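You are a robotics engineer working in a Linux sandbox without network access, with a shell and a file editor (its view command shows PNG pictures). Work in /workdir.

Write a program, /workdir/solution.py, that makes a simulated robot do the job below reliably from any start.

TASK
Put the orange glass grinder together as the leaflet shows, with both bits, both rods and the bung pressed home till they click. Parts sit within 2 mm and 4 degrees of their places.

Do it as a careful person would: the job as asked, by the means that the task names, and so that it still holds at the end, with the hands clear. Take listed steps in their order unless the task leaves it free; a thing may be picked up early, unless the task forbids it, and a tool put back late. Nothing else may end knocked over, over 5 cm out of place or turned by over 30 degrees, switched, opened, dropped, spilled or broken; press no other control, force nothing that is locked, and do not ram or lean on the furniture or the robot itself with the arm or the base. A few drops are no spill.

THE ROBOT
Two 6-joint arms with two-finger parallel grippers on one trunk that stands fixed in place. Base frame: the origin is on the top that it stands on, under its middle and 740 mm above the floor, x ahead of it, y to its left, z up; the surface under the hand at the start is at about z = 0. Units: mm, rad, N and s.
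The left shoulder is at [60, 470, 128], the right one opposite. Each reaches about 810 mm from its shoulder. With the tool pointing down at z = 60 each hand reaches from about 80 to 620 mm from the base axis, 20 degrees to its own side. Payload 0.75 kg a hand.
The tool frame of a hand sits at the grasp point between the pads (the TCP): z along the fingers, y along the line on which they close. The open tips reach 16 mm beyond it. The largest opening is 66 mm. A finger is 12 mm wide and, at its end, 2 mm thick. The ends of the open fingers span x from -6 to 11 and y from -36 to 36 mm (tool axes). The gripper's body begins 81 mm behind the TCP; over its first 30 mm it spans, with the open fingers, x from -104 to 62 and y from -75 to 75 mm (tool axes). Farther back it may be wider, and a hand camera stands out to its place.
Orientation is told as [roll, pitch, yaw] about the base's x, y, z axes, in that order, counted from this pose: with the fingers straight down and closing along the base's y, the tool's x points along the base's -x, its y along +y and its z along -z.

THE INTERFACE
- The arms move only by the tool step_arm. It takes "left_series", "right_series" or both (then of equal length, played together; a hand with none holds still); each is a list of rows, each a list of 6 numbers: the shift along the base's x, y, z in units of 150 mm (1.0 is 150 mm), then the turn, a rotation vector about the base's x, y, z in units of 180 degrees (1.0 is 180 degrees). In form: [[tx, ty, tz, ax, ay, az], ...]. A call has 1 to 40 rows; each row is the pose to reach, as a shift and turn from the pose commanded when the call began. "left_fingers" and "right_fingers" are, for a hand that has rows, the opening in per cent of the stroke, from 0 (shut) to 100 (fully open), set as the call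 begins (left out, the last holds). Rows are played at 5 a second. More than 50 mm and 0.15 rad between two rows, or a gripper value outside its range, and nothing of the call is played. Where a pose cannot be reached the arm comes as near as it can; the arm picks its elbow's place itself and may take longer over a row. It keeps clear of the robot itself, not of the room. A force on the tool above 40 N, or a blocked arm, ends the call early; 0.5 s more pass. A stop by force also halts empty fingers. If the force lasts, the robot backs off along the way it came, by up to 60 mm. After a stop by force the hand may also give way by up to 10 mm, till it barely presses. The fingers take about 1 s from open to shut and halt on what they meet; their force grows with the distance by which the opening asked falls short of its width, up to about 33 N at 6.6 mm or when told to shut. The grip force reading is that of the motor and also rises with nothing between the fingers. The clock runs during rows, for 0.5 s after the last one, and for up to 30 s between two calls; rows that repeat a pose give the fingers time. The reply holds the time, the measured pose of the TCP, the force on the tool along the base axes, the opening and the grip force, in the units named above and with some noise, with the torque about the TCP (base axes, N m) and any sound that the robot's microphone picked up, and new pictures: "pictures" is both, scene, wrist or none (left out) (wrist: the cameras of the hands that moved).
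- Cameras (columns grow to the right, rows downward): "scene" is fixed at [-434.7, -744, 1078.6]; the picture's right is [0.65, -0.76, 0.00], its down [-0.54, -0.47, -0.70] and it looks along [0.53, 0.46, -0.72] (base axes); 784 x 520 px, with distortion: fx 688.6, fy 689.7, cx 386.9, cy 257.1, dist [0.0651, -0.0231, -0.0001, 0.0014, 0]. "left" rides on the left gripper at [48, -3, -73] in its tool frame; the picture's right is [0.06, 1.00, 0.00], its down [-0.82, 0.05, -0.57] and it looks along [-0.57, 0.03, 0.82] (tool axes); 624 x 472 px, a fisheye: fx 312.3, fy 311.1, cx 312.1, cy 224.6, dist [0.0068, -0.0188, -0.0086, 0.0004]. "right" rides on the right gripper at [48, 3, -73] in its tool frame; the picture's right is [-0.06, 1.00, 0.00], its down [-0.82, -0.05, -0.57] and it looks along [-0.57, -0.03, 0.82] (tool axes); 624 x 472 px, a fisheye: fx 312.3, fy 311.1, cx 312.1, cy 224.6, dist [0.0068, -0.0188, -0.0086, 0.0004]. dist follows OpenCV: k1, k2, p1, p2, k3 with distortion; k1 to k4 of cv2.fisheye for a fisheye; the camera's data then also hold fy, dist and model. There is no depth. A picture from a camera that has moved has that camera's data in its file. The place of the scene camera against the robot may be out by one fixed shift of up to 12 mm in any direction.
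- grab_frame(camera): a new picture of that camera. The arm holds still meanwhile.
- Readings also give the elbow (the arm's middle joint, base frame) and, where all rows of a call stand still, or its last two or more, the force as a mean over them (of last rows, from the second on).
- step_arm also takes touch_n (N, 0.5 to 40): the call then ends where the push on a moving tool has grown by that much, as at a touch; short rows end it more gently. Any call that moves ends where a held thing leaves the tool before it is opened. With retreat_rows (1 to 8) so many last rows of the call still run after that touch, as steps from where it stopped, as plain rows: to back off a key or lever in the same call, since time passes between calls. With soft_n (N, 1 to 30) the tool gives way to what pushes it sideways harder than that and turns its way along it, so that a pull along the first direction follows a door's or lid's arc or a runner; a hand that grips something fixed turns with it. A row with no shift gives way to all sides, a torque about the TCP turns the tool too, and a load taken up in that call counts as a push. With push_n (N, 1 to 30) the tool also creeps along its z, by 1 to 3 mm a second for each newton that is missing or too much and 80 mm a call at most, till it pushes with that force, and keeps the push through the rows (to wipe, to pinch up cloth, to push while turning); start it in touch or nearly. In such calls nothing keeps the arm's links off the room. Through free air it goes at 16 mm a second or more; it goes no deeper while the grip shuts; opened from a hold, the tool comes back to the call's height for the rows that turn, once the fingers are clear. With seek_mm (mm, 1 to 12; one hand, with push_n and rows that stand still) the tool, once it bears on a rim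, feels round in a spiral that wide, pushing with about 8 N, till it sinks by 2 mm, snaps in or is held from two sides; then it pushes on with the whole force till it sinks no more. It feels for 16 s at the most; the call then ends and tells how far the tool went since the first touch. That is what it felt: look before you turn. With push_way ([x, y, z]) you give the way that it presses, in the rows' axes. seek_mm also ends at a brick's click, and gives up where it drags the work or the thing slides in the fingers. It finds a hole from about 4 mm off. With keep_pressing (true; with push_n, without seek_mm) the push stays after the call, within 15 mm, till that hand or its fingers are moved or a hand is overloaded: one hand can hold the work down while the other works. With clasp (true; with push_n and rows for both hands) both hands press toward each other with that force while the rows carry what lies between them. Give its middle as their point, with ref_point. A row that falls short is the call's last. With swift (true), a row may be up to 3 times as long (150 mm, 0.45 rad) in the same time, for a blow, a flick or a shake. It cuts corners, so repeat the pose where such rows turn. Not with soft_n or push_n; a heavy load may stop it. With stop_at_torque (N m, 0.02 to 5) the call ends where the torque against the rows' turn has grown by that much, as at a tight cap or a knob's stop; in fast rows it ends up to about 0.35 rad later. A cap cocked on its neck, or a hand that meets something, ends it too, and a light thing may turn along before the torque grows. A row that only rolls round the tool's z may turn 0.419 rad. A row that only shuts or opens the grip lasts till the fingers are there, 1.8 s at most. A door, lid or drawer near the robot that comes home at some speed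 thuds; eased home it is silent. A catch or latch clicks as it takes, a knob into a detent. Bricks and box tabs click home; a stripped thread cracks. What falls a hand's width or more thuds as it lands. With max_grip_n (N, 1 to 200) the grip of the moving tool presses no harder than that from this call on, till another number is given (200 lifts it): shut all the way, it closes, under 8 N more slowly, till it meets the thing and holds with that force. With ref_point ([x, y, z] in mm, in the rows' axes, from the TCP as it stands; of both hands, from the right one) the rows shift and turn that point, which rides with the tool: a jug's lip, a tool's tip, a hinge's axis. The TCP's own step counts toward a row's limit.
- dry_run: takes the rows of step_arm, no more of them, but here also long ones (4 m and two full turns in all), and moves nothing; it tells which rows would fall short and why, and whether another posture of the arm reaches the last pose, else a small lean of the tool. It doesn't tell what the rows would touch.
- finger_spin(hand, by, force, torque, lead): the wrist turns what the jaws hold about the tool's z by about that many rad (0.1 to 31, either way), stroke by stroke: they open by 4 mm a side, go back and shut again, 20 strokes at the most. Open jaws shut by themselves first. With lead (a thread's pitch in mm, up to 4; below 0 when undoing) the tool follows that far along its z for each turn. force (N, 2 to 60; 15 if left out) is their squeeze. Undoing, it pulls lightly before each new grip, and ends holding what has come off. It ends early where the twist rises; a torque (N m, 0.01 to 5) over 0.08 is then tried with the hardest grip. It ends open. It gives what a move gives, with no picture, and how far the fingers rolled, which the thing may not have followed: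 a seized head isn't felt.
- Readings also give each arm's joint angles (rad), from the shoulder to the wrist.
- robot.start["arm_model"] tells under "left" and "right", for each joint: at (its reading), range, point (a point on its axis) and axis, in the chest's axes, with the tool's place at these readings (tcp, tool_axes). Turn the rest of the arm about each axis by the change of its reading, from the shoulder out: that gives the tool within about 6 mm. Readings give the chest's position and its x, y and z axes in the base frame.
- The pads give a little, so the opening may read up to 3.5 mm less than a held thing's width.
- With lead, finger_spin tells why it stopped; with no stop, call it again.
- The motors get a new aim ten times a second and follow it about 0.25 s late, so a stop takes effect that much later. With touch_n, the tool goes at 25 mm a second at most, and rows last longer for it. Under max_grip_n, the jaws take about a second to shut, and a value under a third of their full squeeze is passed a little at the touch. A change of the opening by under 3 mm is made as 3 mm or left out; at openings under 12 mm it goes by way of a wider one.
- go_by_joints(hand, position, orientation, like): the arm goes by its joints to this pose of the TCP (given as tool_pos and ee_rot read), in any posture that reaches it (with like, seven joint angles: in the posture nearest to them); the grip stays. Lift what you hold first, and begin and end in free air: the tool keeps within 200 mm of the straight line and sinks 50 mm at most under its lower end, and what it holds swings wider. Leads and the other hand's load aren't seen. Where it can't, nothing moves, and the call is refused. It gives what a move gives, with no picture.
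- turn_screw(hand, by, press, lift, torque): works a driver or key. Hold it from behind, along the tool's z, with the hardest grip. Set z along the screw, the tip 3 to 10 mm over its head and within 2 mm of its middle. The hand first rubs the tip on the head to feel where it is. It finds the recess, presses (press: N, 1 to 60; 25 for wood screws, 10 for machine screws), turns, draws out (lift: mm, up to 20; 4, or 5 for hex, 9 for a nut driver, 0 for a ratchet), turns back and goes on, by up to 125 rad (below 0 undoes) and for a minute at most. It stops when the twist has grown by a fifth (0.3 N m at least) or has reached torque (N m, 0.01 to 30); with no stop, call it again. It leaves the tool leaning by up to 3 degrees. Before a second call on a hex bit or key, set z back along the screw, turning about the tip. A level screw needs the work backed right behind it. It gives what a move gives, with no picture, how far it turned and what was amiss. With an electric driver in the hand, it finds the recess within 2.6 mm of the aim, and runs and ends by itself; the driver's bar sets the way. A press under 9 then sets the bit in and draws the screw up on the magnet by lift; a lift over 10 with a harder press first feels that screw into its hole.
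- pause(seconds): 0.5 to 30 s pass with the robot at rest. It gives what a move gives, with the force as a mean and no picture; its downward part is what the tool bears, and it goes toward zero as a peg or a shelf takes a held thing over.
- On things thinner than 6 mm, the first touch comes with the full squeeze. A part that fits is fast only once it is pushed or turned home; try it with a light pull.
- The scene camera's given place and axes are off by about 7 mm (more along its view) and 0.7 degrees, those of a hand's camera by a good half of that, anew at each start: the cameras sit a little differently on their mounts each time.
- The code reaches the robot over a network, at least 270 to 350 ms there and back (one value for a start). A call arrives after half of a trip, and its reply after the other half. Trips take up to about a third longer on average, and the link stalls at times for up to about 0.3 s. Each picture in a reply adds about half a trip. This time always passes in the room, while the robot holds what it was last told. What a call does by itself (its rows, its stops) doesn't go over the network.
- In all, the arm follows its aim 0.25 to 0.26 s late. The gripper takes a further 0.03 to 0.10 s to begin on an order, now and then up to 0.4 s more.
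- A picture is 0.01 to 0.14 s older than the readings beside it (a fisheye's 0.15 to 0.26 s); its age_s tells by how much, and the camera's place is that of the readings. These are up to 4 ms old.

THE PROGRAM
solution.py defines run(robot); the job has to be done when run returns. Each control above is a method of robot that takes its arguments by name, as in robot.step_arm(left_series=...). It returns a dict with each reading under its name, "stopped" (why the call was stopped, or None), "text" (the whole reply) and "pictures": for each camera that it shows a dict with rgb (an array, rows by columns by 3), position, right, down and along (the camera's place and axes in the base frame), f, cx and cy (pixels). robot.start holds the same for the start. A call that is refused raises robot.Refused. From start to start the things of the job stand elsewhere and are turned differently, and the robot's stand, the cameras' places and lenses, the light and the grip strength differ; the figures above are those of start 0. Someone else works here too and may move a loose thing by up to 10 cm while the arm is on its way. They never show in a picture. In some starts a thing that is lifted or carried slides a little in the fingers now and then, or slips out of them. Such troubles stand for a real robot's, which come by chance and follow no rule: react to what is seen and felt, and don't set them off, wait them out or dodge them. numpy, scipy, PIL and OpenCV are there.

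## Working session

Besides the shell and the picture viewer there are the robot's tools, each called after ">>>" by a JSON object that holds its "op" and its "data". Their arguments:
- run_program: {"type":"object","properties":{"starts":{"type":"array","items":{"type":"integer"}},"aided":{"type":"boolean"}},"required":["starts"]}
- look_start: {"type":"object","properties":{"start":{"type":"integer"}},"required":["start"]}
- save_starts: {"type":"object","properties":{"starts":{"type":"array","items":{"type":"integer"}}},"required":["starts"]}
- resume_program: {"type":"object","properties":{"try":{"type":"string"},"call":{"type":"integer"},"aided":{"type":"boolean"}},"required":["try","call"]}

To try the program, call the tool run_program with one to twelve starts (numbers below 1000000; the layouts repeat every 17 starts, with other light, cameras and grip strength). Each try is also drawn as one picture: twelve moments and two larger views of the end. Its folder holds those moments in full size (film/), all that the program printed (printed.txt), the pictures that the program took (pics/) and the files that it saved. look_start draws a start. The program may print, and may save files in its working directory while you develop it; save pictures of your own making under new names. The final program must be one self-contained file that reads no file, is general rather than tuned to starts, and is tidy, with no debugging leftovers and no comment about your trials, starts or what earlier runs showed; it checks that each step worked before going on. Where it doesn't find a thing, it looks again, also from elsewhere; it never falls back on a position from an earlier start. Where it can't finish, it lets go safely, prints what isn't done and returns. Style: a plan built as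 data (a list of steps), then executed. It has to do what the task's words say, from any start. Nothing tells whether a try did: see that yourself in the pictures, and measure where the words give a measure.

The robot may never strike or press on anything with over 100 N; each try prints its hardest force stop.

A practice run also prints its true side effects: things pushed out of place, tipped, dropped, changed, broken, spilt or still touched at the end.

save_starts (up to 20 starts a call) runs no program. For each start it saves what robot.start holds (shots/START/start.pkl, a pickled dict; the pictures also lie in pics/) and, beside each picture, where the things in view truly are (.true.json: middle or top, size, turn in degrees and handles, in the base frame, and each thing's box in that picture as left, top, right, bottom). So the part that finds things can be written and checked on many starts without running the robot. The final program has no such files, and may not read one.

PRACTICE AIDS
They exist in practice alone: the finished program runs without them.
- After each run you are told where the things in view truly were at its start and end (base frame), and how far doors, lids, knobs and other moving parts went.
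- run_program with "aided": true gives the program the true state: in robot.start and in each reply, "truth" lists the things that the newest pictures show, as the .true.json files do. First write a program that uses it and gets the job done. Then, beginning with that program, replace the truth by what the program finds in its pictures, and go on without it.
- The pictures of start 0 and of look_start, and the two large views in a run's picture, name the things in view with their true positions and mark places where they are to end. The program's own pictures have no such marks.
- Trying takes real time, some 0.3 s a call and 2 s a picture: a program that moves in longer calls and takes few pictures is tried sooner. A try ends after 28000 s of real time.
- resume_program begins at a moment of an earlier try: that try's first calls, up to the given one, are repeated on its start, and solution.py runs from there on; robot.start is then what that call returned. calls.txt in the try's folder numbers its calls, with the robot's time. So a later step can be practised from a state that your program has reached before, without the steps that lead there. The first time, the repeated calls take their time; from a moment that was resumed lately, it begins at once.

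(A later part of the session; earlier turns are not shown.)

```bash
cd /workdir/dev && cat p70_rig.py p75_grips.py
```

```text
# ------------------------------------------------------------------ moving and looking

PARKED = over(0, 230, 320)
LOOKOUTS = [(40, 200, 0), (55, 400, 0), (95, 200, 0), (10, 400, 0), (35, 350, 20), (-15, 200, 0), (75, 330, 0)]  # waist, reach, lean


class Trouble(Exception):
    """Something went otherwise than meant."""


def raised(T, height):
    return frame(EZ * height) @ T


class Rig:
    """The arms and their cameras, with all that is believed about the table."""

    def __init__(self, robot):
        self.robot, self.arms = robot, {hand: Arm(robot, hand) for hand in HANDS}
        self.belief = Belief(self.arms.values())
        self.table, self.shunned = {hand: [] for hand in HANDS}, {hand: [] for hand in HANDS}
        self.widths, self.pictures = {}, {}
        for hand, arm in self.arms.items():
            mount = camera_mount([Picture(robot.start["pictures"][hand])], arm.side, arm.opening)
            self.belief.place(hand + " camera", mount, hand, spread(0.3, 0.3, 0.3, 0.2, 0.2, 0.2))

    def held(self, hand):
        return next((name for name in self.belief.things() if self.belief.parent[name] == hand), None)

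    def holder(self, name):
        parent = self.belief.parent.get(name)
        return parent if parent in HANDS else None

    def nearer_hand(self, name):
        return HANDS[int(self.belief.where(name)[1, 3] < 0)]

    def room(self, hand, but=(), extra=(), alone=False):
        """What the hand has to keep clear of; if alone, the other arm counts as parked."""
        other = HANDS[hand == "left"]
        elbow, wrist, T = self.belief.links_at(other, PARKED if alone else self.arms[other].joints)
        balls = [(*p, 55) for p in np.linspace(elbow, wrist, 5)] + [(*apply(T, (-20, 0, -125)), 115), (*apply(T, (0, 0, -35)), 62)]
        things = [(KINDS[name].shape, self.belief.where(name)) for name in self.belief.things()
                  if name not in but and name != self.held(hand)]
        return Room(self.belief, hand, things + list(extra), np.array(balls))

    def spheres(self, hand, opening=0):
        """The hand and what it holds, as spheres in the tool's axes."""
        spheres, name = hand_spheres(max(opening, self.arms[hand].opening)), self.held(hand)
        if name:
            body = body_spheres(KINDS[name].shape)
            spheres = np.vstack([spheres, np.c_[apply(self.belief.where(name, hand), body[:, :3]), body[:, 3]]])
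        return spheres

    def follow(self, hand, path, **options):
        """Moves along the path of joint angles."""
        self.arms[hand].regain_aim()
        stopped = self.arms[hand].follow(path, **options)
        self.belief.track(self.arms[hand])
        if stopped:
            raise Trouble(stopped)

    def play(self, hand, steps, **options):
        """Plays small steps of the joints from the present aim, while the fingers or the robot's own pressing do their work."""
        arm = self.arms[hand]
        stopped = arm.send(arm.aim + steps, **options)
        self.belief.track(arm)
        return stopped

    def hold(self, hand, rows, **options):
        return self.play(hand, np.zeros((rows, 6)), **options)

    def ease(self, hand):
        """Takes the strain off the joints, so that the hand neither presses nor springs away when it lets go."""
        self.arms[hand].lose_aim()
        self.arms[hand].regain_aim()
        self.belief.track(self.arms[hand])
        self.belief.loosen(hand, self.belief.BEND / 2)

    def go(self, hand, goal, opening=None):
        """Travels through free air to these joint angles."""
        if np.abs(goal - self.arms[hand].joints).max() > 0.04:
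            path = self.room(hand).route(self.arms[hand].joints, goal, self.spheres(hand, opening or 0))
            if path is None:
                raise Trouble(f"the {hand} arm has no free way")
            self.follow(hand, paced(path, 30 if self.held(hand) else 42), opening=opening)
        elif opening is not None:
            self.hold(hand, 4, opening=opening)

    def slide(self, hand, name, pose, pace=6.0):
        """Moves the hand, or what it holds, straight to a pose at so many mm a row."""
        start = self.belief.where(name)
        d = offset(start, pose)
        rows = int(max(np.linalg.norm(d[:3]), 100 * np.linalg.norm(d[3:])) / pace) + 1
        poses = np.array([nudge(start, share * d) for share in np.r_[np.arange(1, rows) / (rows - 0.6), 1]])
        path = self.belief.joints_for(hand, poses @ self.belief.where(hand, name))
        if np.any((path < LOW) | (path > HIGH)) or np.abs(np.diff(np.vstack([self.arms[hand].joints, path]), axis=0)).max() > 0.4:
            raise Trouble(f"the {hand} arm can't go straight there")
        self.follow(hand, path)

    def lift(self, hand, height):
        self.slide(hand, hand, raised(self.belief.where(hand), height))

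    def miss(self, name, pose):
        """How far the frame is from a pose: sideways and upward in mm, and turned in degrees."""
        T = self.belief.where(name)
        return np.linalg.norm((T - pose)[:2, 3]), (T - pose)[2, 3], np.linalg.norm(offset(T, pose)[3:]) / DEG

    def steps(self, hand, name, shifts, drop=0.0):
        """Turns of the joints that let the frame down by so many mm and shift it by (x, y, turn about z).
        The shoulder and the elbow stick most, so they have no part in the shift."""
        b, fine = self.belief, [0, 3, 4, 5]
        rates = np.kron(np.eye(2), b.where(name)[:3, :3]) @ riding(b.where(name, hand)) @ jacobian(self.arms[hand].joints)
        weights = np.array([1, 1, 0.3, 30, 30, KINDS[name].size.max() / 2 if name in KINDS and KINDS[name].repeats else 10])
        steer = np.zeros((6, 6))
        steer[fine] = np.linalg.pinv(weights[:, None] * rates[:, fine], rcond=0.005) * weights
        return shifts @ steer[:, [0, 1, 5]].T + np.linalg.solve(rates, -drop * np.eye(6)[2])

    def lower(self, hand, name, pose, within=None):
        """After a move downward: lets the hand, or what it holds, on down to a pose in small steps, steering
        it to within so many mm if that is asked. Tells whether it got there before something bore it."""
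        lost = waits = 0
        while lost < (0.5 if self.arms[hand].force[2] > 9 else 4.5):
            sideways, height, _ = self.miss(name, pose)
            if height < 1 and (within is None or sideways < within or waits > 5):
                return True
            T = self.belief.where(name)
            error = (np.kron(np.eye(2), T[:3, :3]) @ offset(T, pose))[[0, 1, 5]]
            drop = 0 if height < 1 else min(height, np.clip(height / 4, 2.5, 7))
            step = self.steps(hand, name, np.clip(0.75 * error, (-2, -2, -0.01), (2, 2, 0.01)) * (within is not None), drop)
            stopped = self.play(hand, np.array([step, step]))
            if stopped:
                raise Trouble(stopped)
            lost, waits = max(0, lost + 0.7 * drop - (height - self.miss(name, pose)[1])), waits + (drop == 0)
        return False

    def close_in(self, hand, name, goal, top, last, look):
        """From the top height over a goal, comes down by sight till the hand, or what it holds, stands true at the last."""
        look()
        for start in ((top + last) / 2, last + 14, last + 14):
            for height in (start, last):
                fall = self.miss(name, raised(goal(), height))[1]
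                self.slide(hand, name, raised(goal(), height))
                look()
            sideways, height, turned = self.miss(name, raised(goal(), last))
            print("   close", name, np.round((fall, sideways, height, turned), 2))  #D
            if fall > 4 and sideways < 3.5 and height > -5 and turned < 1.5:
                break

    def view(self, hand):
        """A new picture, with its colours set right by those of the table."""
        data = self.robot.grab_frame(camera=hand)["pictures"][hand]
        if len(self.table[hand]) < 4:
            rgb = np.asarray(data["rgb"], float).reshape(-1, 3)[::7]
            self.table[hand].append(rgb[(rgb[:, 1] > 1.2 * rgb[:, 0] + 3) & (rgb[:, 2] > 1.15 * rgb[:, 0])])
        picture = Picture(data, COLOURS["table"][:3] / np.median(np.vstack(self.table[hand]), 0))
        opening = self.widths[hand] if self.held(hand) else self.arms[hand].opening
        mask_fingers(picture, self.belief.pose[hand + " camera"], opening)
        self.pictures[hand] = picture
        return View(self.belief, hand, picture)

    def look(self, hand, wanted=()):
        """Takes a picture and learns from the wanted things and from the large ones near by."""
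        view = self.view(hand)
        marks = [name for name in ("base", "grid", "pan", "stand") if name in self.belief.things() and name not in wanted]
        view.seen = [name for name in marks + list(wanted) if view.follow(name, 0.01 if name in wanted else 0.3)]
        return view

    def survey(self, wanted):
        """Looks over the table from ever more places till the wanted things are found anew."""
        missing = [name for name in KINDS if name in wanted]
        self.park()
        for waist, reach, lean in LOOKOUTS:
            for hand, arm in self.arms.items():
                self.go(hand, over(-arm.side * waist, reach, 320, lean), None if self.held(hand) else 66)
                view = self.look(hand)
                missing = [name for name in missing if not view.find(name)]
                if reach > 250:
                    self.go(hand, PARKED)
                if not missing:
                    break
            if not missing:
                break
        self.park()
        return missing

    def park(self, but=None):
        for hand in HANDS:
            if hand != but:
                self.go(hand, PARKED)

    def viewpoint(self, hand, name, distance, near, used):
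        """Joint angles with a free view of the thing, near to some and from another side than those used."""
        b, room = self.belief, self.room(hand)
        spot, mount = apply(b.where(name), KINDS[name].middle), b.pose[hand + " camera"]
        aimed = inverse(frame(apply(mount, distance * np.array([0, -0.27, 0.96]))))
        tools = np.array([frame(spot, turn(EZ * heading * DEG) @ turn(-EY * lean * DEG) @ DOWN) @ aimed
                          for heading, lean in itertools.product(range(0, 360, 15), (0, 15, 30, 45))])
        q, eyes = b.joints_for(hand, tools), (tools @ mount)[:, :3, 3]
        cost = strain(q) + 0.3 * np.abs(q - near).sum(1) + np.abs(tools[:, 2, 2] + 0.96)
        cost += np.where(room.clearance(q, self.spheres(hand, 66)) > 25, 0, np.inf)
        between = eyes[:, None] + np.linspace(0, 0.9, 16)[:, None] * (spot - eyes)[:, None]
        cost += 0.5 * np.maximum(0, 8 - self.room(hand, [name] + b.riders(name)).gaps(between, 0).min(1))
        for other in used:
            cost += 3 * np.exp(-np.sum((q - other) ** 2, 1))
        return q[cost.argmin()] if np.isfinite(cost.min()) else None

    def vantage(self, hand, name, tool):
        """Joint angles that put the tool as near that pose as gives a fair view of the thing past what the hand holds."""
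        b, held, rated = self.belief, self.held(hand), []
        shifts = np.array(list(itertools.product(range(-120, 121, 30), range(-120, 121, 30), (0, 40))))
        tools = np.array([frame(shift) @ tool for shift in shifts])
        q = b.joints_for(hand, tools)
        costs = np.linalg.norm(shifts, axis=1) / 200 + 0.2 * strain(q)
        costs += np.where(self.room(hand).clearance(q, self.spheres(hand)) > np.where(shifts.any(1), 15, -np.inf), 0, np.inf)
        for i in np.argsort(costs):
            if rated and costs[i] >= min(rated)[0]:
                break
            back = inverse(tools[i] @ b.pose[hand + " camera"])
            load = [(KINDS[held].shape, b.where(held, hand + " camera"))]
            share = Patch(self.pictures[hand], KINDS[name].shape, back @ b.where(name), load).rate()[2]
            rated.append((costs[i] + 3 * max(0, 0.4 - share), i))
        return q[min(rated)[1]]

    def locate(self, hand, name, near=None):
        """Takes a close look at the thing, from near these joint angles; if it is no longer there, looks for it from elsewhere."""
        self.park(but=hand)
        b, used, near = self.belief, [], self.arms[hand].joints if near is None else near
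        for attempt, distance in enumerate((150, 190, 280, 170, 230)):
            under = b.parent[name]
            if attempt == 3 and self.survey([under if under == "stand" else name]):
                raise Trouble(f"can't find the {name}")
            q = self.viewpoint(hand, name, distance + 0.6 * KINDS[name].size.max(), near, used)
            if q is None:
                continue
            used.append(q)
            self.go(hand, q, None if self.held(hand) else 66)
            before, view = b.where(name), self.look(hand, [name] if under else [])
            found = name in view.seen if under else view.find(name) or name in view.seen
            if found or under and (view.find(under) and view.follow(name, 0.01) or view.find(name)):
                if distance < 200 and np.linalg.norm((b.where(name) - before)[:3, 3]) < 40:
                    return
                used = []
        if used:
            raise Trouble(f"can't get a close look at the {name}")


# ------------------------------------------------------------------ choosing how to take hold

class Grips:
    """The ways to hold a thing, as tool poses in its axes: one row for each way, one column for
    each turn of the thing that leaves it looking the same."""

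    def __init__(self, kind, width, spots, headings, best_tilt=0, force=200):
        self.width, self.force, self.opening = width, force, min(width + 15, 66)
        self.turns = np.array([frame(rotation=turn(EZ * a)) for a in np.linspace(0, 2 * np.pi, kind.repeats or 24, endpoint=False)])
        ways = list(itertools.product(spots, headings, np.arange(-60, 61, 7.5)))
        self.tools = np.array([self.turns @ frame(spot[:3], turn(EZ * heading * DEG) @ turn(EY * tilt * DEG) @ DOWN) @ inverse(PAD)
                               for spot, heading, tilt in ways])
        self.cost = np.array([spot[3] + 0.8 * ((tilt - best_tilt) / 45) ** 2 + 0.02 * bool(best_tilt) * max(0, tilt + 8) for spot, _, tilt in ways])
        self.narrowest = max(width - 5, 0.4 * width)


# Spots are x, y, z and how much worse they hold than the best one. A tilt below zero shows the camera a thing's side.
GRIPS = {
    "pan": Grips(KINDS["pan"], 2.75, [(0, 66.5, 14, 0), (0, -66.5, 14, 0)], (0, 180)),
    "grid": Grips(KINDS["grid"], 3.2, [(61.2, 0, 14, 0), (-61.2, 0, 14, 0)], (90, 270)),
    "bung": Grips(KINDS["bung"], 22, [(0, 0, 14.5, 0), (0, 0, 16.5, 0.3)], (0,), -10, force=18),
    "sponge": Grips(KINDS["sponge"], 26, [(0, 0, 36, 0)], (90,), force=6),
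    "large bit": Grips(KINDS["large bit"], 19, [(0, 0, 13, 0), (0, 0, 16, 0.1)], (0,), -10),
    "small bit": Grips(KINDS["small bit"], 14, [(0, 0, 7.5, 0), (0, 0, 9.5, 0.2)], (0,), -10),
    "first rod": Grips(ROD, 10, [(0, 0, 33, 0), (0, 0, 48, 0.3), (0, 0, 64, 0.6)], (0,), -20),
    "shield": Grips(KINDS["shield"], 5, [(0, 0, 93, 0), (25, 0, 93, 0.3), (-25, 0, 93, 0.3)], (0,)),
}
GRIPS["second rod"] = GRIPS["first rod"]


def grip_costs(rig, hand, name, pose, tools, rise):
    """For each of these ways to hold the thing at that pose and to rise from there: its cost and its best turn."""
    b, grips, tools = rig.belief, GRIPS[name], pose @ tools
    low, high = b.joints_for(hand, tools), b.joints_for(hand, raised(tools, rise))
    cost = np.maximum(strain(low), strain(high)) + np.where(np.abs(high - low).max(-1) < 1.0, 0, np.inf)
    for q in rig.shunned[hand]:
        cost += 0.1 + 0.4 * np.exp(-4 * np.sum((low - q) ** 2, -1))
    able = np.isfinite(cost) & (tools[..., 2, 2] < -0.4)
    cost[~able] = np.inf
    if able.any():
        spheres, room = hand_spheres(grips.opening), rig.room(hand, [name], [(KINDS[name].shape, pose)], alone=True)
        stages = [low[able] + share * (high - low)[able] for share in (0, 0.15, 0.5)]
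        near, far = (np.min([room.clearance(q, spheres[part]) for q in stages], 0) for part in (spheres[:, 2] > -10, spheres[:, 2] <= -10))
        near = np.minimum(near, rig.room(hand, [name], alone=True).clearance(low[able], pad_edges(grips.width)))
        cost[able] += 0.1 * np.maximum(0, 3.5 - near) ** 2 + 0.04 * np.maximum(0, 5 - far) ** 2 + 3 * np.maximum(0, 0.5 - np.minimum(near, far))
        cost[able] += np.where(np.minimum(near, far) > -3, 0, np.inf)
    return cost.min(1), cost.argmin(1)


# A hand holds a thing with that grip and takes it to a stopover on the table or, if there is none, to its seat;
# there it has that spin about its own axis.
Carry = collections.namedtuple("Carry", "cost hand grip spin stopover")


def best_carry(rig, name, start, goal, rise, stopover=False, favoured=None):
    """The best carry from one pose to another; with no start, that of the hand which holds the thing now."""
    grips, carries = GRIPS[name], []
    for hand in [rig.holder(name)] if start is None else HANDS:
        if start is None:
            tools, costs, first = (grips.turns @ rig.belief.where(hand, name))[None], 0, [0]
        else:
            costs, first = grip_costs(rig, hand, name, start, grips.tools, rise)
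            able = np.isfinite(costs)
            tools, costs, first = grips.tools[able], (costs + grips.cost - 0.3 * (hand == favoured))[able], first[able]
        if len(tools):
            more, last = grip_costs(rig, hand, name, goal, tools, rise)
            way = np.argmin(costs + more)
            grip = tools[way, first[way]]
            carries.append(Carry((costs + more)[way], hand, grip, tools[way, last[way]] @ inverse(grip), goal if stopover else None))
    return min(carries, key=lambda carry: carry.cost, default=Carry(np.inf, *[None] * 4))


def stopovers(rig, name):
    """Poses in which the thing could be set down on free spots of the table, upright or on its side."""
    kind, chosen = KINDS[name], []
    spots = np.array(list(itertools.product(range(80, 461, 20), range(-400, 401, 20), [10.0])))
    free = np.min([shape.distance(apply(back, spots)) for shape, back, *_ in rig.room("left", [name]).things], 0)
    free -= np.linalg.norm(kind.size[:2]) / 2
    for i in np.argsort(np.hypot(spots[:, 0] - 200, spots[:, 1]) - 3 * np.minimum(free, 70)):
        if free[i] > 20 and len(chosen) < 5 and all(np.linalg.norm(spots[i] - spot) > 110 for spot in chosen):
            chosen.append(spots[i])
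    overturned = rig.belief.where(name)[2, 2] < -0.5
    for spot, yaw in itertools.product(chosen, np.arange(0, 360 / kind.repeats, 30) if kind.repeats else np.arange(0, 360, 45 if overturned else 360)):
        yield frame(spot * (1, 1, 0), turn(EZ * yaw * DEG)) @ (resting(kind.shape, EX, 90) if overturned else np.eye(4))


def plan_carry(rig, name, seat, rise, favoured=None):
    """How to get the thing to its seat: with one grip if that goes well, or else by way of the table.
    With no seat, it is to be set down. The cost is infinite where there is no way."""
    start = None if rig.holder(name) else rig.belief.where(name)
    best = Carry(np.inf, *[None] * 4) if seat is None else best_carry(rig, name, start, seat, rise, False, favoured)
    for pose in stopovers(rig, name) if best.cost > (5 if start is None else 3.5) else ():
        first = best_carry(rig, name, start, raised(pose, 10 * (start is None)), rise, True, favoured)
        if first.cost + 1.5 < best.cost:
            onward = 0 if seat is None else min(20, best_carry(rig, name, pose, seat, rise).cost)
            best = min(best, first._replace(cost=first.cost + 1.5 + onward), key=lambda carry: carry.cost)
    return best
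```

```bash
cd /workdir/dev && cat p00_head.py p40_arm.py p50_belief.py x_log.py
```

```text
import collections
import functools
import itertools
import re

import cv2
import numpy as np
from scipy.ndimage import gaussian_filter1d
from scipy.spatial.transform import Rotation

DEG = np.pi / 180
EX, EY, EZ = np.eye(3)
HANDS = ("left", "right")


# ------------------------------------------------------------------ geometry

def turn(vector):
    """Rotation matrix of a rotation vector."""
    return cv2.Rodrigues(np.asarray(vector, float))[0]


def frame(position=(0, 0, 0), rotation=None):
    T = np.eye(4)
    T[:3, 3] = position
    if rotation is not None:
        T[:3, :3] = rotation
    return T


def inverse(T):
    return frame(-T[:3, :3].T @ T[:3, 3], T[:3, :3].T)


def apply(T, points):
    return np.asarray(points, float) @ T[:3, :3].T + T[:3, 3]


def nudge(T, d):
    """T shifted by d[:3] and turned by d[3:], both in its own axes."""
    return T @ frame(d[:3], turn(d[3:]))


def offset(A, B):
    """The d for which nudge(A, d) is B."""
    T = inverse(A) @ B
    return np.r_[T[:3, 3], Rotation.from_matrix(T[:3, :3]).as_rotvec()]


def skew(v):
    return np.array([[0, -v[2], v[1]], [v[2], 0, -v[0]], [-v[1], v[0], 0.0]])


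def riding(T):
    """Matrix that turns a nudge of a frame into the nudge of a frame riding on it at T."""
    R = T[:3, :3].T
    return np.block([[R, -R @ skew(T[:3, 3])], [np.zeros((3, 3)), R]])


def unit(v):
    v = np.asarray(v, float)
    return v / np.maximum(np.linalg.norm(v, axis=-1, keepdims=True), 1e-12)


def angle_between(a, b):
    return float(np.arccos(np.clip(unit(a) @ unit(b), -1, 1)))


def spread(*sigmas):
    """Covariance of a pose from three sigmas in mm and three in degrees."""
    return np.diag(np.square(np.array(sigmas) * [1, 1, 1, DEG, DEG, DEG]))



# ------------------------------------------------------------------ the arms

UPPER_ARM, FOREARM, HAND = np.array([59.55, 0, 300.0]), 300.0, 199.75
TOOL_AXES = np.array([[0, 0, 1], [0, 1, 0], [-1, 0, 0.0]])
LOW = np.array([-3.05, -1.81, -1.33, -3.05, 0.0, -3.05])
HIGH = np.array([3.05, 1.22, 1.53, 3.05, 2.19, 3.05])
MM_PER_RAD = np.array([450, 500, 400, 200, 200, 100.0])
DOWN = np.diag([-1.0, 1, -1])


def about(axis, angles):
    """Rotation matrices about the x, y or z axis (0, 1, 2) for an array of angles."""
    R = np.zeros(np.shape(angles) + (3, 3))
    i, j = (axis + 1) % 3, (axis + 2) % 3
    R[..., axis, axis] = 1
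    R[..., i, i] = R[..., j, j] = np.cos(angles)
    R[..., j, i] = np.sin(angles)
    R[..., i, j] = -np.sin(angles)
    return R


def links(q):
    """Elbow, wrist and tool frame, counted from the shoulder, for one or many sets of joint angles."""
    upper = about(2, q[..., 0]) @ about(1, q[..., 1])
    lower = upper @ about(1, q[..., 2])
    hand = lower @ about(0, q[..., 3]) @ about(1, q[..., 4]) @ about(0, q[..., 5])
    elbow = upper @ UPPER_ARM
    wrist = elbow + FOREARM * lower[..., 0]
    T = np.zeros(q.shape[:-1] + (4, 4))
    T[..., :3, :3], T[..., :3, 3], T[..., 3, 3] = hand @ TOOL_AXES, wrist + HAND * hand[..., 0], 1
    return elbow, wrist, T


def forward(q):
    return links(q)[2]


def backward(T):
    """Joint angles for tool frames counted from the shoulder; out of reach, the arm is stretched."""
    wrist = T[..., :3, 3] - HAND * T[..., :3, 2]
    far, upper = np.linalg.norm(wrist, axis=-1), np.linalg.norm(UPPER_ARM)
    rise = np.arcsin(wrist[..., 2] / far)
    at_shoulder = np.arccos(np.clip((upper ** 2 + far ** 2 - FOREARM ** 2) / (2 * upper * far), -1, 1))
    at_wrist = np.arccos(np.clip((FOREARM ** 2 + far ** 2 - upper ** 2) / (2 * FOREARM * far), -1, 1))
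    waist = np.arctan2(wrist[..., 1], wrist[..., 0])
    shoulder = np.arctan2(UPPER_ARM[2], UPPER_ARM[0]) - rise - at_shoulder
    R = about(1, rise - at_wrist) @ about(2, -waist) @ T[..., :3, :3] @ TOOL_AXES.T
    return np.stack([waist, shoulder, at_wrist - rise - shoulder, np.arctan2(R[..., 1, 0], -R[..., 2, 0]),
                     np.arccos(np.clip(R[..., 0, 0], -1, 1)), np.arctan2(R[..., 0, 1], R[..., 0, 2])], -1)


def jacobian(q):
    """The nudge of the tool for a turn of each joint."""
    T = inverse(forward(q)) @ forward(q + 1e-6 * np.eye(6))
    return np.c_[T[:, :3, 3], T[:, 2, 1], T[:, 0, 2], T[:, 1, 0]].T / 1e-6


def over(waist, reach, height, lean=0):
    """Joint angles with the tool at that reach and height, leaning outward by so many degrees."""
    return backward(frame(rotation=turn(EZ * waist * DEG)) @ frame((reach, 0, height - 128), turn(-EY * lean * DEG) @ DOWN))


def dead_band(q):
    """How far each joint sags from its aim, and by how much more the aim must lead it before it turns."""
    reach = np.hypot(*links(q)[1][:2])
    return np.array([0, 0.053 * reach, 6.5, 0, 0, 0]) * 1e-3, np.array([3, 6 + 0.032 * reach, 3, 3.5, 4.5, 3.5]) * 1e-3


class Arm:
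    """One arm in its own joint angles: where they are and what they are told."""

    WORTH_TURNING_BACK = np.array([1, 5, 3, 2, 2, 2]) * 1e-3

    def __init__(self, robot, name):
        self.robot, self.name = robot, name
        self.side = 1 if name == "left" else -1
        self.shoulder = frame(np.add(robot.start["arm_model"][name]["point"][1], robot.start["chest position"]))
        self.bias, self.clicks = np.zeros(6), 0
        self.read(robot.start)
        self.lose_aim()

    def read(self, reply):
        self.reply = reply
        rotation = Rotation.from_euler("xyz", reply[self.name + "_ee_rot"]).as_matrix() @ DOWN
        self.joints = backward(inverse(self.shoulder) @ frame(reply[self.name + "_tool_pos"], rotation))
        self.opening = reply[self.name + "_grip_width"]
        self.force = np.array(reply[self.name + "_force"])
        self.clicks += bool(re.search("heard:.*(snap|click)", reply.get("text", "")))

    def lose_aim(self):
        """After the robot has moved the aim by itself, it can only be guessed."""
        self.aim, self.aim_known = self.joints - dead_band(self.joints)[0] + self.bias, False

    def regain_aim(self):
        """Sets an unknown aim outright to where the arm stands."""
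        if not self.aim_known:
            self.bias = np.zeros(6)
            self.lose_aim()
            T = self.shoulder @ forward(self.aim)
            try:
                self.read(self.robot.go_by_joints(hand=self.name, position=T[:3, 3].tolist(), like=list(self.reply[self.name + "_joint angles"]),
                                                  orientation=Rotation.from_matrix(T[:3, :3] @ DOWN).as_euler("xyz").tolist()))
                self.aim_known = True
            except self.robot.Refused:
                pass

    def lead(self, path):
        """Aims that take the joints along the path in spite of their friction, and which way each is driven last."""
        aims, anchor, aim, driven = [], self.joints, self.aim, np.zeros(6)
        for q in path:
            sag, play = dead_band(q)
            way = np.sign(q - anchor)
            back = way * (aim - anchor + sag - self.bias) < 0
            moved = np.abs(q - anchor) > np.where(back, self.WORTH_TURNING_BACK, 0.0007)
            aim = np.where(moved, q - sag + self.bias + way * play, aim)
            anchor, driven = np.where(moved, q, anchor), np.where(moved, way, driven)
            aims.append(aim)
        return np.array(aims), driven

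    def send(self, aims, opening=None, **options):
        """Plays the aims, with rows put in where they lie too far apart; tells why it stopped early."""
        rows = [self.aim]
        for aim in aims:
            d = offset(forward(rows[-1]), forward(aim))
            n = int(max(np.linalg.norm(d[:3]) / 46, np.linalg.norm(d[3:]) / 0.14)) + 1
            rows += list(np.linspace(rows[-1], aim, n + 1)[1:])
        rows = np.array(rows[1:])
        if opening is not None:
            options[self.name + "_fingers"] = float(np.clip(opening / 0.66, 0, 100))
        while len(rows):
            start, T = forward(self.aim), forward(rows[:40])
            turns = Rotation.from_matrix(T[:, :3, :3] @ start[:3, :3].T).as_rotvec()
            n = int(np.argmax(np.r_[np.linalg.norm(turns, axis=1), 4] > 2.9))
            series = np.c_[(T[:, :3, 3] - start[:3, 3]) / 150, turns / np.pi][:n]
            self.read(self.robot.step_arm(**{self.name + "_series": series.tolist()}, **options))
            self.aim, rows = rows[n - 1], rows[n:]
            astray = "out of reach" in self.reply["text"] or np.abs(self.aim - self.joints).max() > 0.16
            if self.reply["stopped"] or astray or "push_n" in options:
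                self.lose_aim()
                return self.reply["stopped"] or ("the arm fell short of its way" if astray else None)
        return None

    def follow(self, path, **options):
        """Moves through free air along the path of joint angles, and learns from where the joints come to rest."""
        before = self.joints
        aims, driven = self.lead(path)
        stopped = self.send(np.vstack([aims, aims[-1], aims[-1]]), **options)
        if not stopped:
            sag, play = dead_band(self.joints)
            miss = self.aim - self.joints + sag - driven * play - self.bias
            turned = (driven != 0) & (np.abs(self.joints - before) > 0.004)
            stuck = (driven != 0) & (miss * driven > 0)
            self.bias += np.where(turned | stuck, [0.4, 0.8, 0.6, 0.4, 0.4, 0.4] * miss, 0)
        return stopped


# ------------------------------------------------------------------ where things are

class Belief:
    """A tree of frames with one joint covariance (a Kalman filter): arms, cameras and things.

    An arm's true tool is its foot, then its joints with their fixed errors, then a small bend
    that changes with posture.
    """

    BEND, PLAY = spread(0.8, 0.8, 0.8, 0.2, 0.2, 0.2), spread(0.55, 0.55, 0.15, 0.1, 0.1, 0.5)

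    def __init__(self, arms):
        self.pose, self.parent, self.slot, self.P = {}, {}, {}, np.zeros((0, 0))
        self.errors, self.joints, self.seated = {}, {}, {}
        for arm in arms:
            self.errors[arm.name + " joints"], self.joints[arm.name + " joints"] = np.zeros(6), arm.joints
            self.place(arm.name + " foot", arm.shoulder, None, spread(2, 2, 2, 0.4, 0.4, 0.4))
            self.place(arm.name + " joints", np.eye(4), arm.name + " foot", np.diag(np.square(np.array([1.2, 0.7, 0.7, 3, 1.8, 2]) * DEG)))
            self.place(arm.name, np.eye(4), arm.name + " joints", self.BEND)

    def place(self, name, pose, parent, covariance):
        """Puts a frame at a pose on its parent and forgets what was known of it."""
        if name not in self.slot:
            self.slot[name] = slice(len(self.P), len(self.P) + 6)
            self.P = np.pad(self.P, (0, 6))
        s = self.slot[name]
        self.pose[name], self.parent[name] = pose, parent
        self.P[s], self.P[:, s] = 0, 0
        self.P[s, s] = covariance

    def shake(self):
        """Seated parts may have shifted, but only within the play of their seats."""
        for name, seat in self.seated.items():
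            self.place(name, seat, self.parent[name], self.PLAY)

    def things(self):
        return [name for name in KINDS if name in self.pose]

    def riders(self, name):
        """The things that stand on this one, or on those."""
        direct = [rider for rider in self.things() if self.parent[rider] == name]
        return direct + [rider for under in direct for rider in self.riders(under)]

    def loosen(self, name, covariance, axes=None):
        """Allows for an unseen move; the covariance is in the axes of that pose in the frame."""
        A = np.eye(6) if axes is None else riding(inverse(axes))
        self.P[self.slot[name], self.slot[name]] += A @ covariance @ A.T

    def track(self, arm):
        """Takes over the arm's joint readings."""
        key, s = arm.name + " joints", self.slot[arm.name]
        keep = np.exp(-np.linalg.norm(arm.joints - self.joints[key]) / 1.5)
        self.joints[key] = arm.joints
        self.pose[arm.name] = nudge(np.eye(4), keep * offset(np.eye(4), self.pose[arm.name]))
        self.P[s] *= keep
        self.P[:, s] *= keep
        self.P[s, s] += (1.01 - keep ** 2) * self.BEND

    def chain(self, name):
        if name is None:
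            return np.eye(4), np.zeros((6, len(self.P)))
        T, J = self.chain(self.parent[name])
        step, own = self.pose[name], np.eye(6)
        if name in self.errors:
            q = self.joints[name] + self.errors[name]
            step, own = forward(q), jacobian(q)
        J = riding(step) @ J
        J[:, self.slot[name]] += own
        return T @ step, J

    def relation(self, name, seen_from):
        (A, JA), (B, JB) = self.chain(seen_from), self.chain(name)
        T = inverse(A) @ B
        return T, JB - riding(T) @ JA

    def where(self, name, seen_from=None):
        return self.relation(name, seen_from)[0]

    def doubt(self, name, seen_from=None):
        H = self.relation(name, seen_from)[1]
        return H @ self.P @ H.T

    def hang(self, name, parent):
        """From now on the frame rides on another parent."""
        T, H = self.relation(name, parent)
        F = np.eye(len(self.P))
        F[self.slot[name]] = H
        self.pose[name], self.parent[name], self.P = T, parent, F @ self.P @ F.T

    def observe(self, name, seen_from, pose, info, pull=np.zeros(6), blur=np.zeros((6, 6))):
        """Takes in a measured pose with its normal equations; blur is an error that they leave out."""
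        done = np.zeros(len(self.P))
        for _ in range(2):
            T, H = self.relation(name, seen_from)
            gain = self.P @ H.T @ np.linalg.inv(np.eye(6) + info @ (H @ self.P @ H.T + blur))
            change = gain @ (info @ (offset(T, pose) + H @ done) + pull) - done
            done += change
            for key, s in self.slot.items():
                if key in self.errors:
                    self.errors[key] = self.errors[key] + change[s]
                else:
                    self.pose[key] = nudge(self.pose[key], change[s])
        self.P -= gain @ info @ H @ self.P
        self.P = (self.P + self.P.T) / 2

    def surprise(self, name, seen_from, pose, info, pull, blur):
        """Chi-square of such a measurement against what is believed."""
        T, H = self.relation(name, seen_from)
        noise = np.linalg.inv(info + np.linalg.inv(spread(50, 50, 50, 60, 60, 60)))
        miss = offset(T, pose) + noise @ pull
        return float(miss @ np.linalg.solve(H @ self.P @ H.T + blur + noise, miss))

    def joints_for(self, hand, tools):
        """The joint readings that put the true tool at these poses."""
        return backward(inverse(self.pose[hand + " foot"]) @ tools @ inverse(self.pose[hand])) - self.errors[hand + " joints"]

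    def links_at(self, hand, q):
        """The true elbow, wrist and tool for joint readings."""
        foot = self.pose[hand + " foot"]
        elbow, wrist, T = links(q + self.errors[hand + " joints"])
        return apply(foot, elbow), apply(foot, wrist), foot @ T @ self.pose[hand]

import pickle, time, traceback, os
_run = run
class Recorder:
    def __init__(s, robot):
        s.robot, s.Refused, s.start, s.log = robot, robot.Refused, robot.start, []
    def pack(s, r):
        r = dict(r); r['pictures'] = {k: {**d, 'rgb': cv2.imencode('.png', d['rgb'])[1]} for k, d in (r.get('pictures') or {}).items()}
        return r
    def __getattr__(s, name):
        def call(**k):
            r = getattr(s.robot, name)(**k); s.log.append((name, k, s.pack(r))); return r
        return call
_print = print
_views = []
_learn, _view, _sight = View.learn, Rig.view, View.sight
def learn(s, name, sight, limit=60):
    ok = _learn(s, name, sight, limit)
    px = s.picture.project(apply(sight.fit.pose, sight.fit.outline.points)) if sight.fit and hasattr(sight.fit, 'merit') else None
    s.notes.append(dict(name=name, ok=ok, score=sight.score, agreement=sight.agreement, share=sight.share, support=sight.support, surprise=getattr(sight, 'surprise', -1), px=px,
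        merit=None if px is None else sight.fit.merit, pose=sight.fit.pose if sight.fit else None, info=sight.fit.info if sight.fit else None,
        where={n: s.belief.where(n) for n in s.belief.things() + [s.hand, s.camera]}, doubt=s.belief.doubt(name, s.hand)))
    return ok
def view(s, hand):
    v = _view(s, hand); v.notes = []; _views.append(dict(call=len(s.robot.log), hand=hand, notes=v.notes, held=s.held(hand))); return v
View.learn, Rig.view = learn, view
def run(robot):
    global print
    rec = Recorder(robot)
    notes = open('notes.txt', 'w')
    def print(*a):
        _print(f'[{len(rec.log)}]', *a, file=notes, flush=True)
        if not str(a[0]).startswith(' ') and len(a) < 5: _print(f'[{len(rec.log)}]', *a)
    try: _run(rec)
    except Exception: _print(traceback.format_exc())
    pickle.dump(dict(start=rec.pack(robot.start), log=rec.log, views=_views), open('log.pkl', 'wb'))
```

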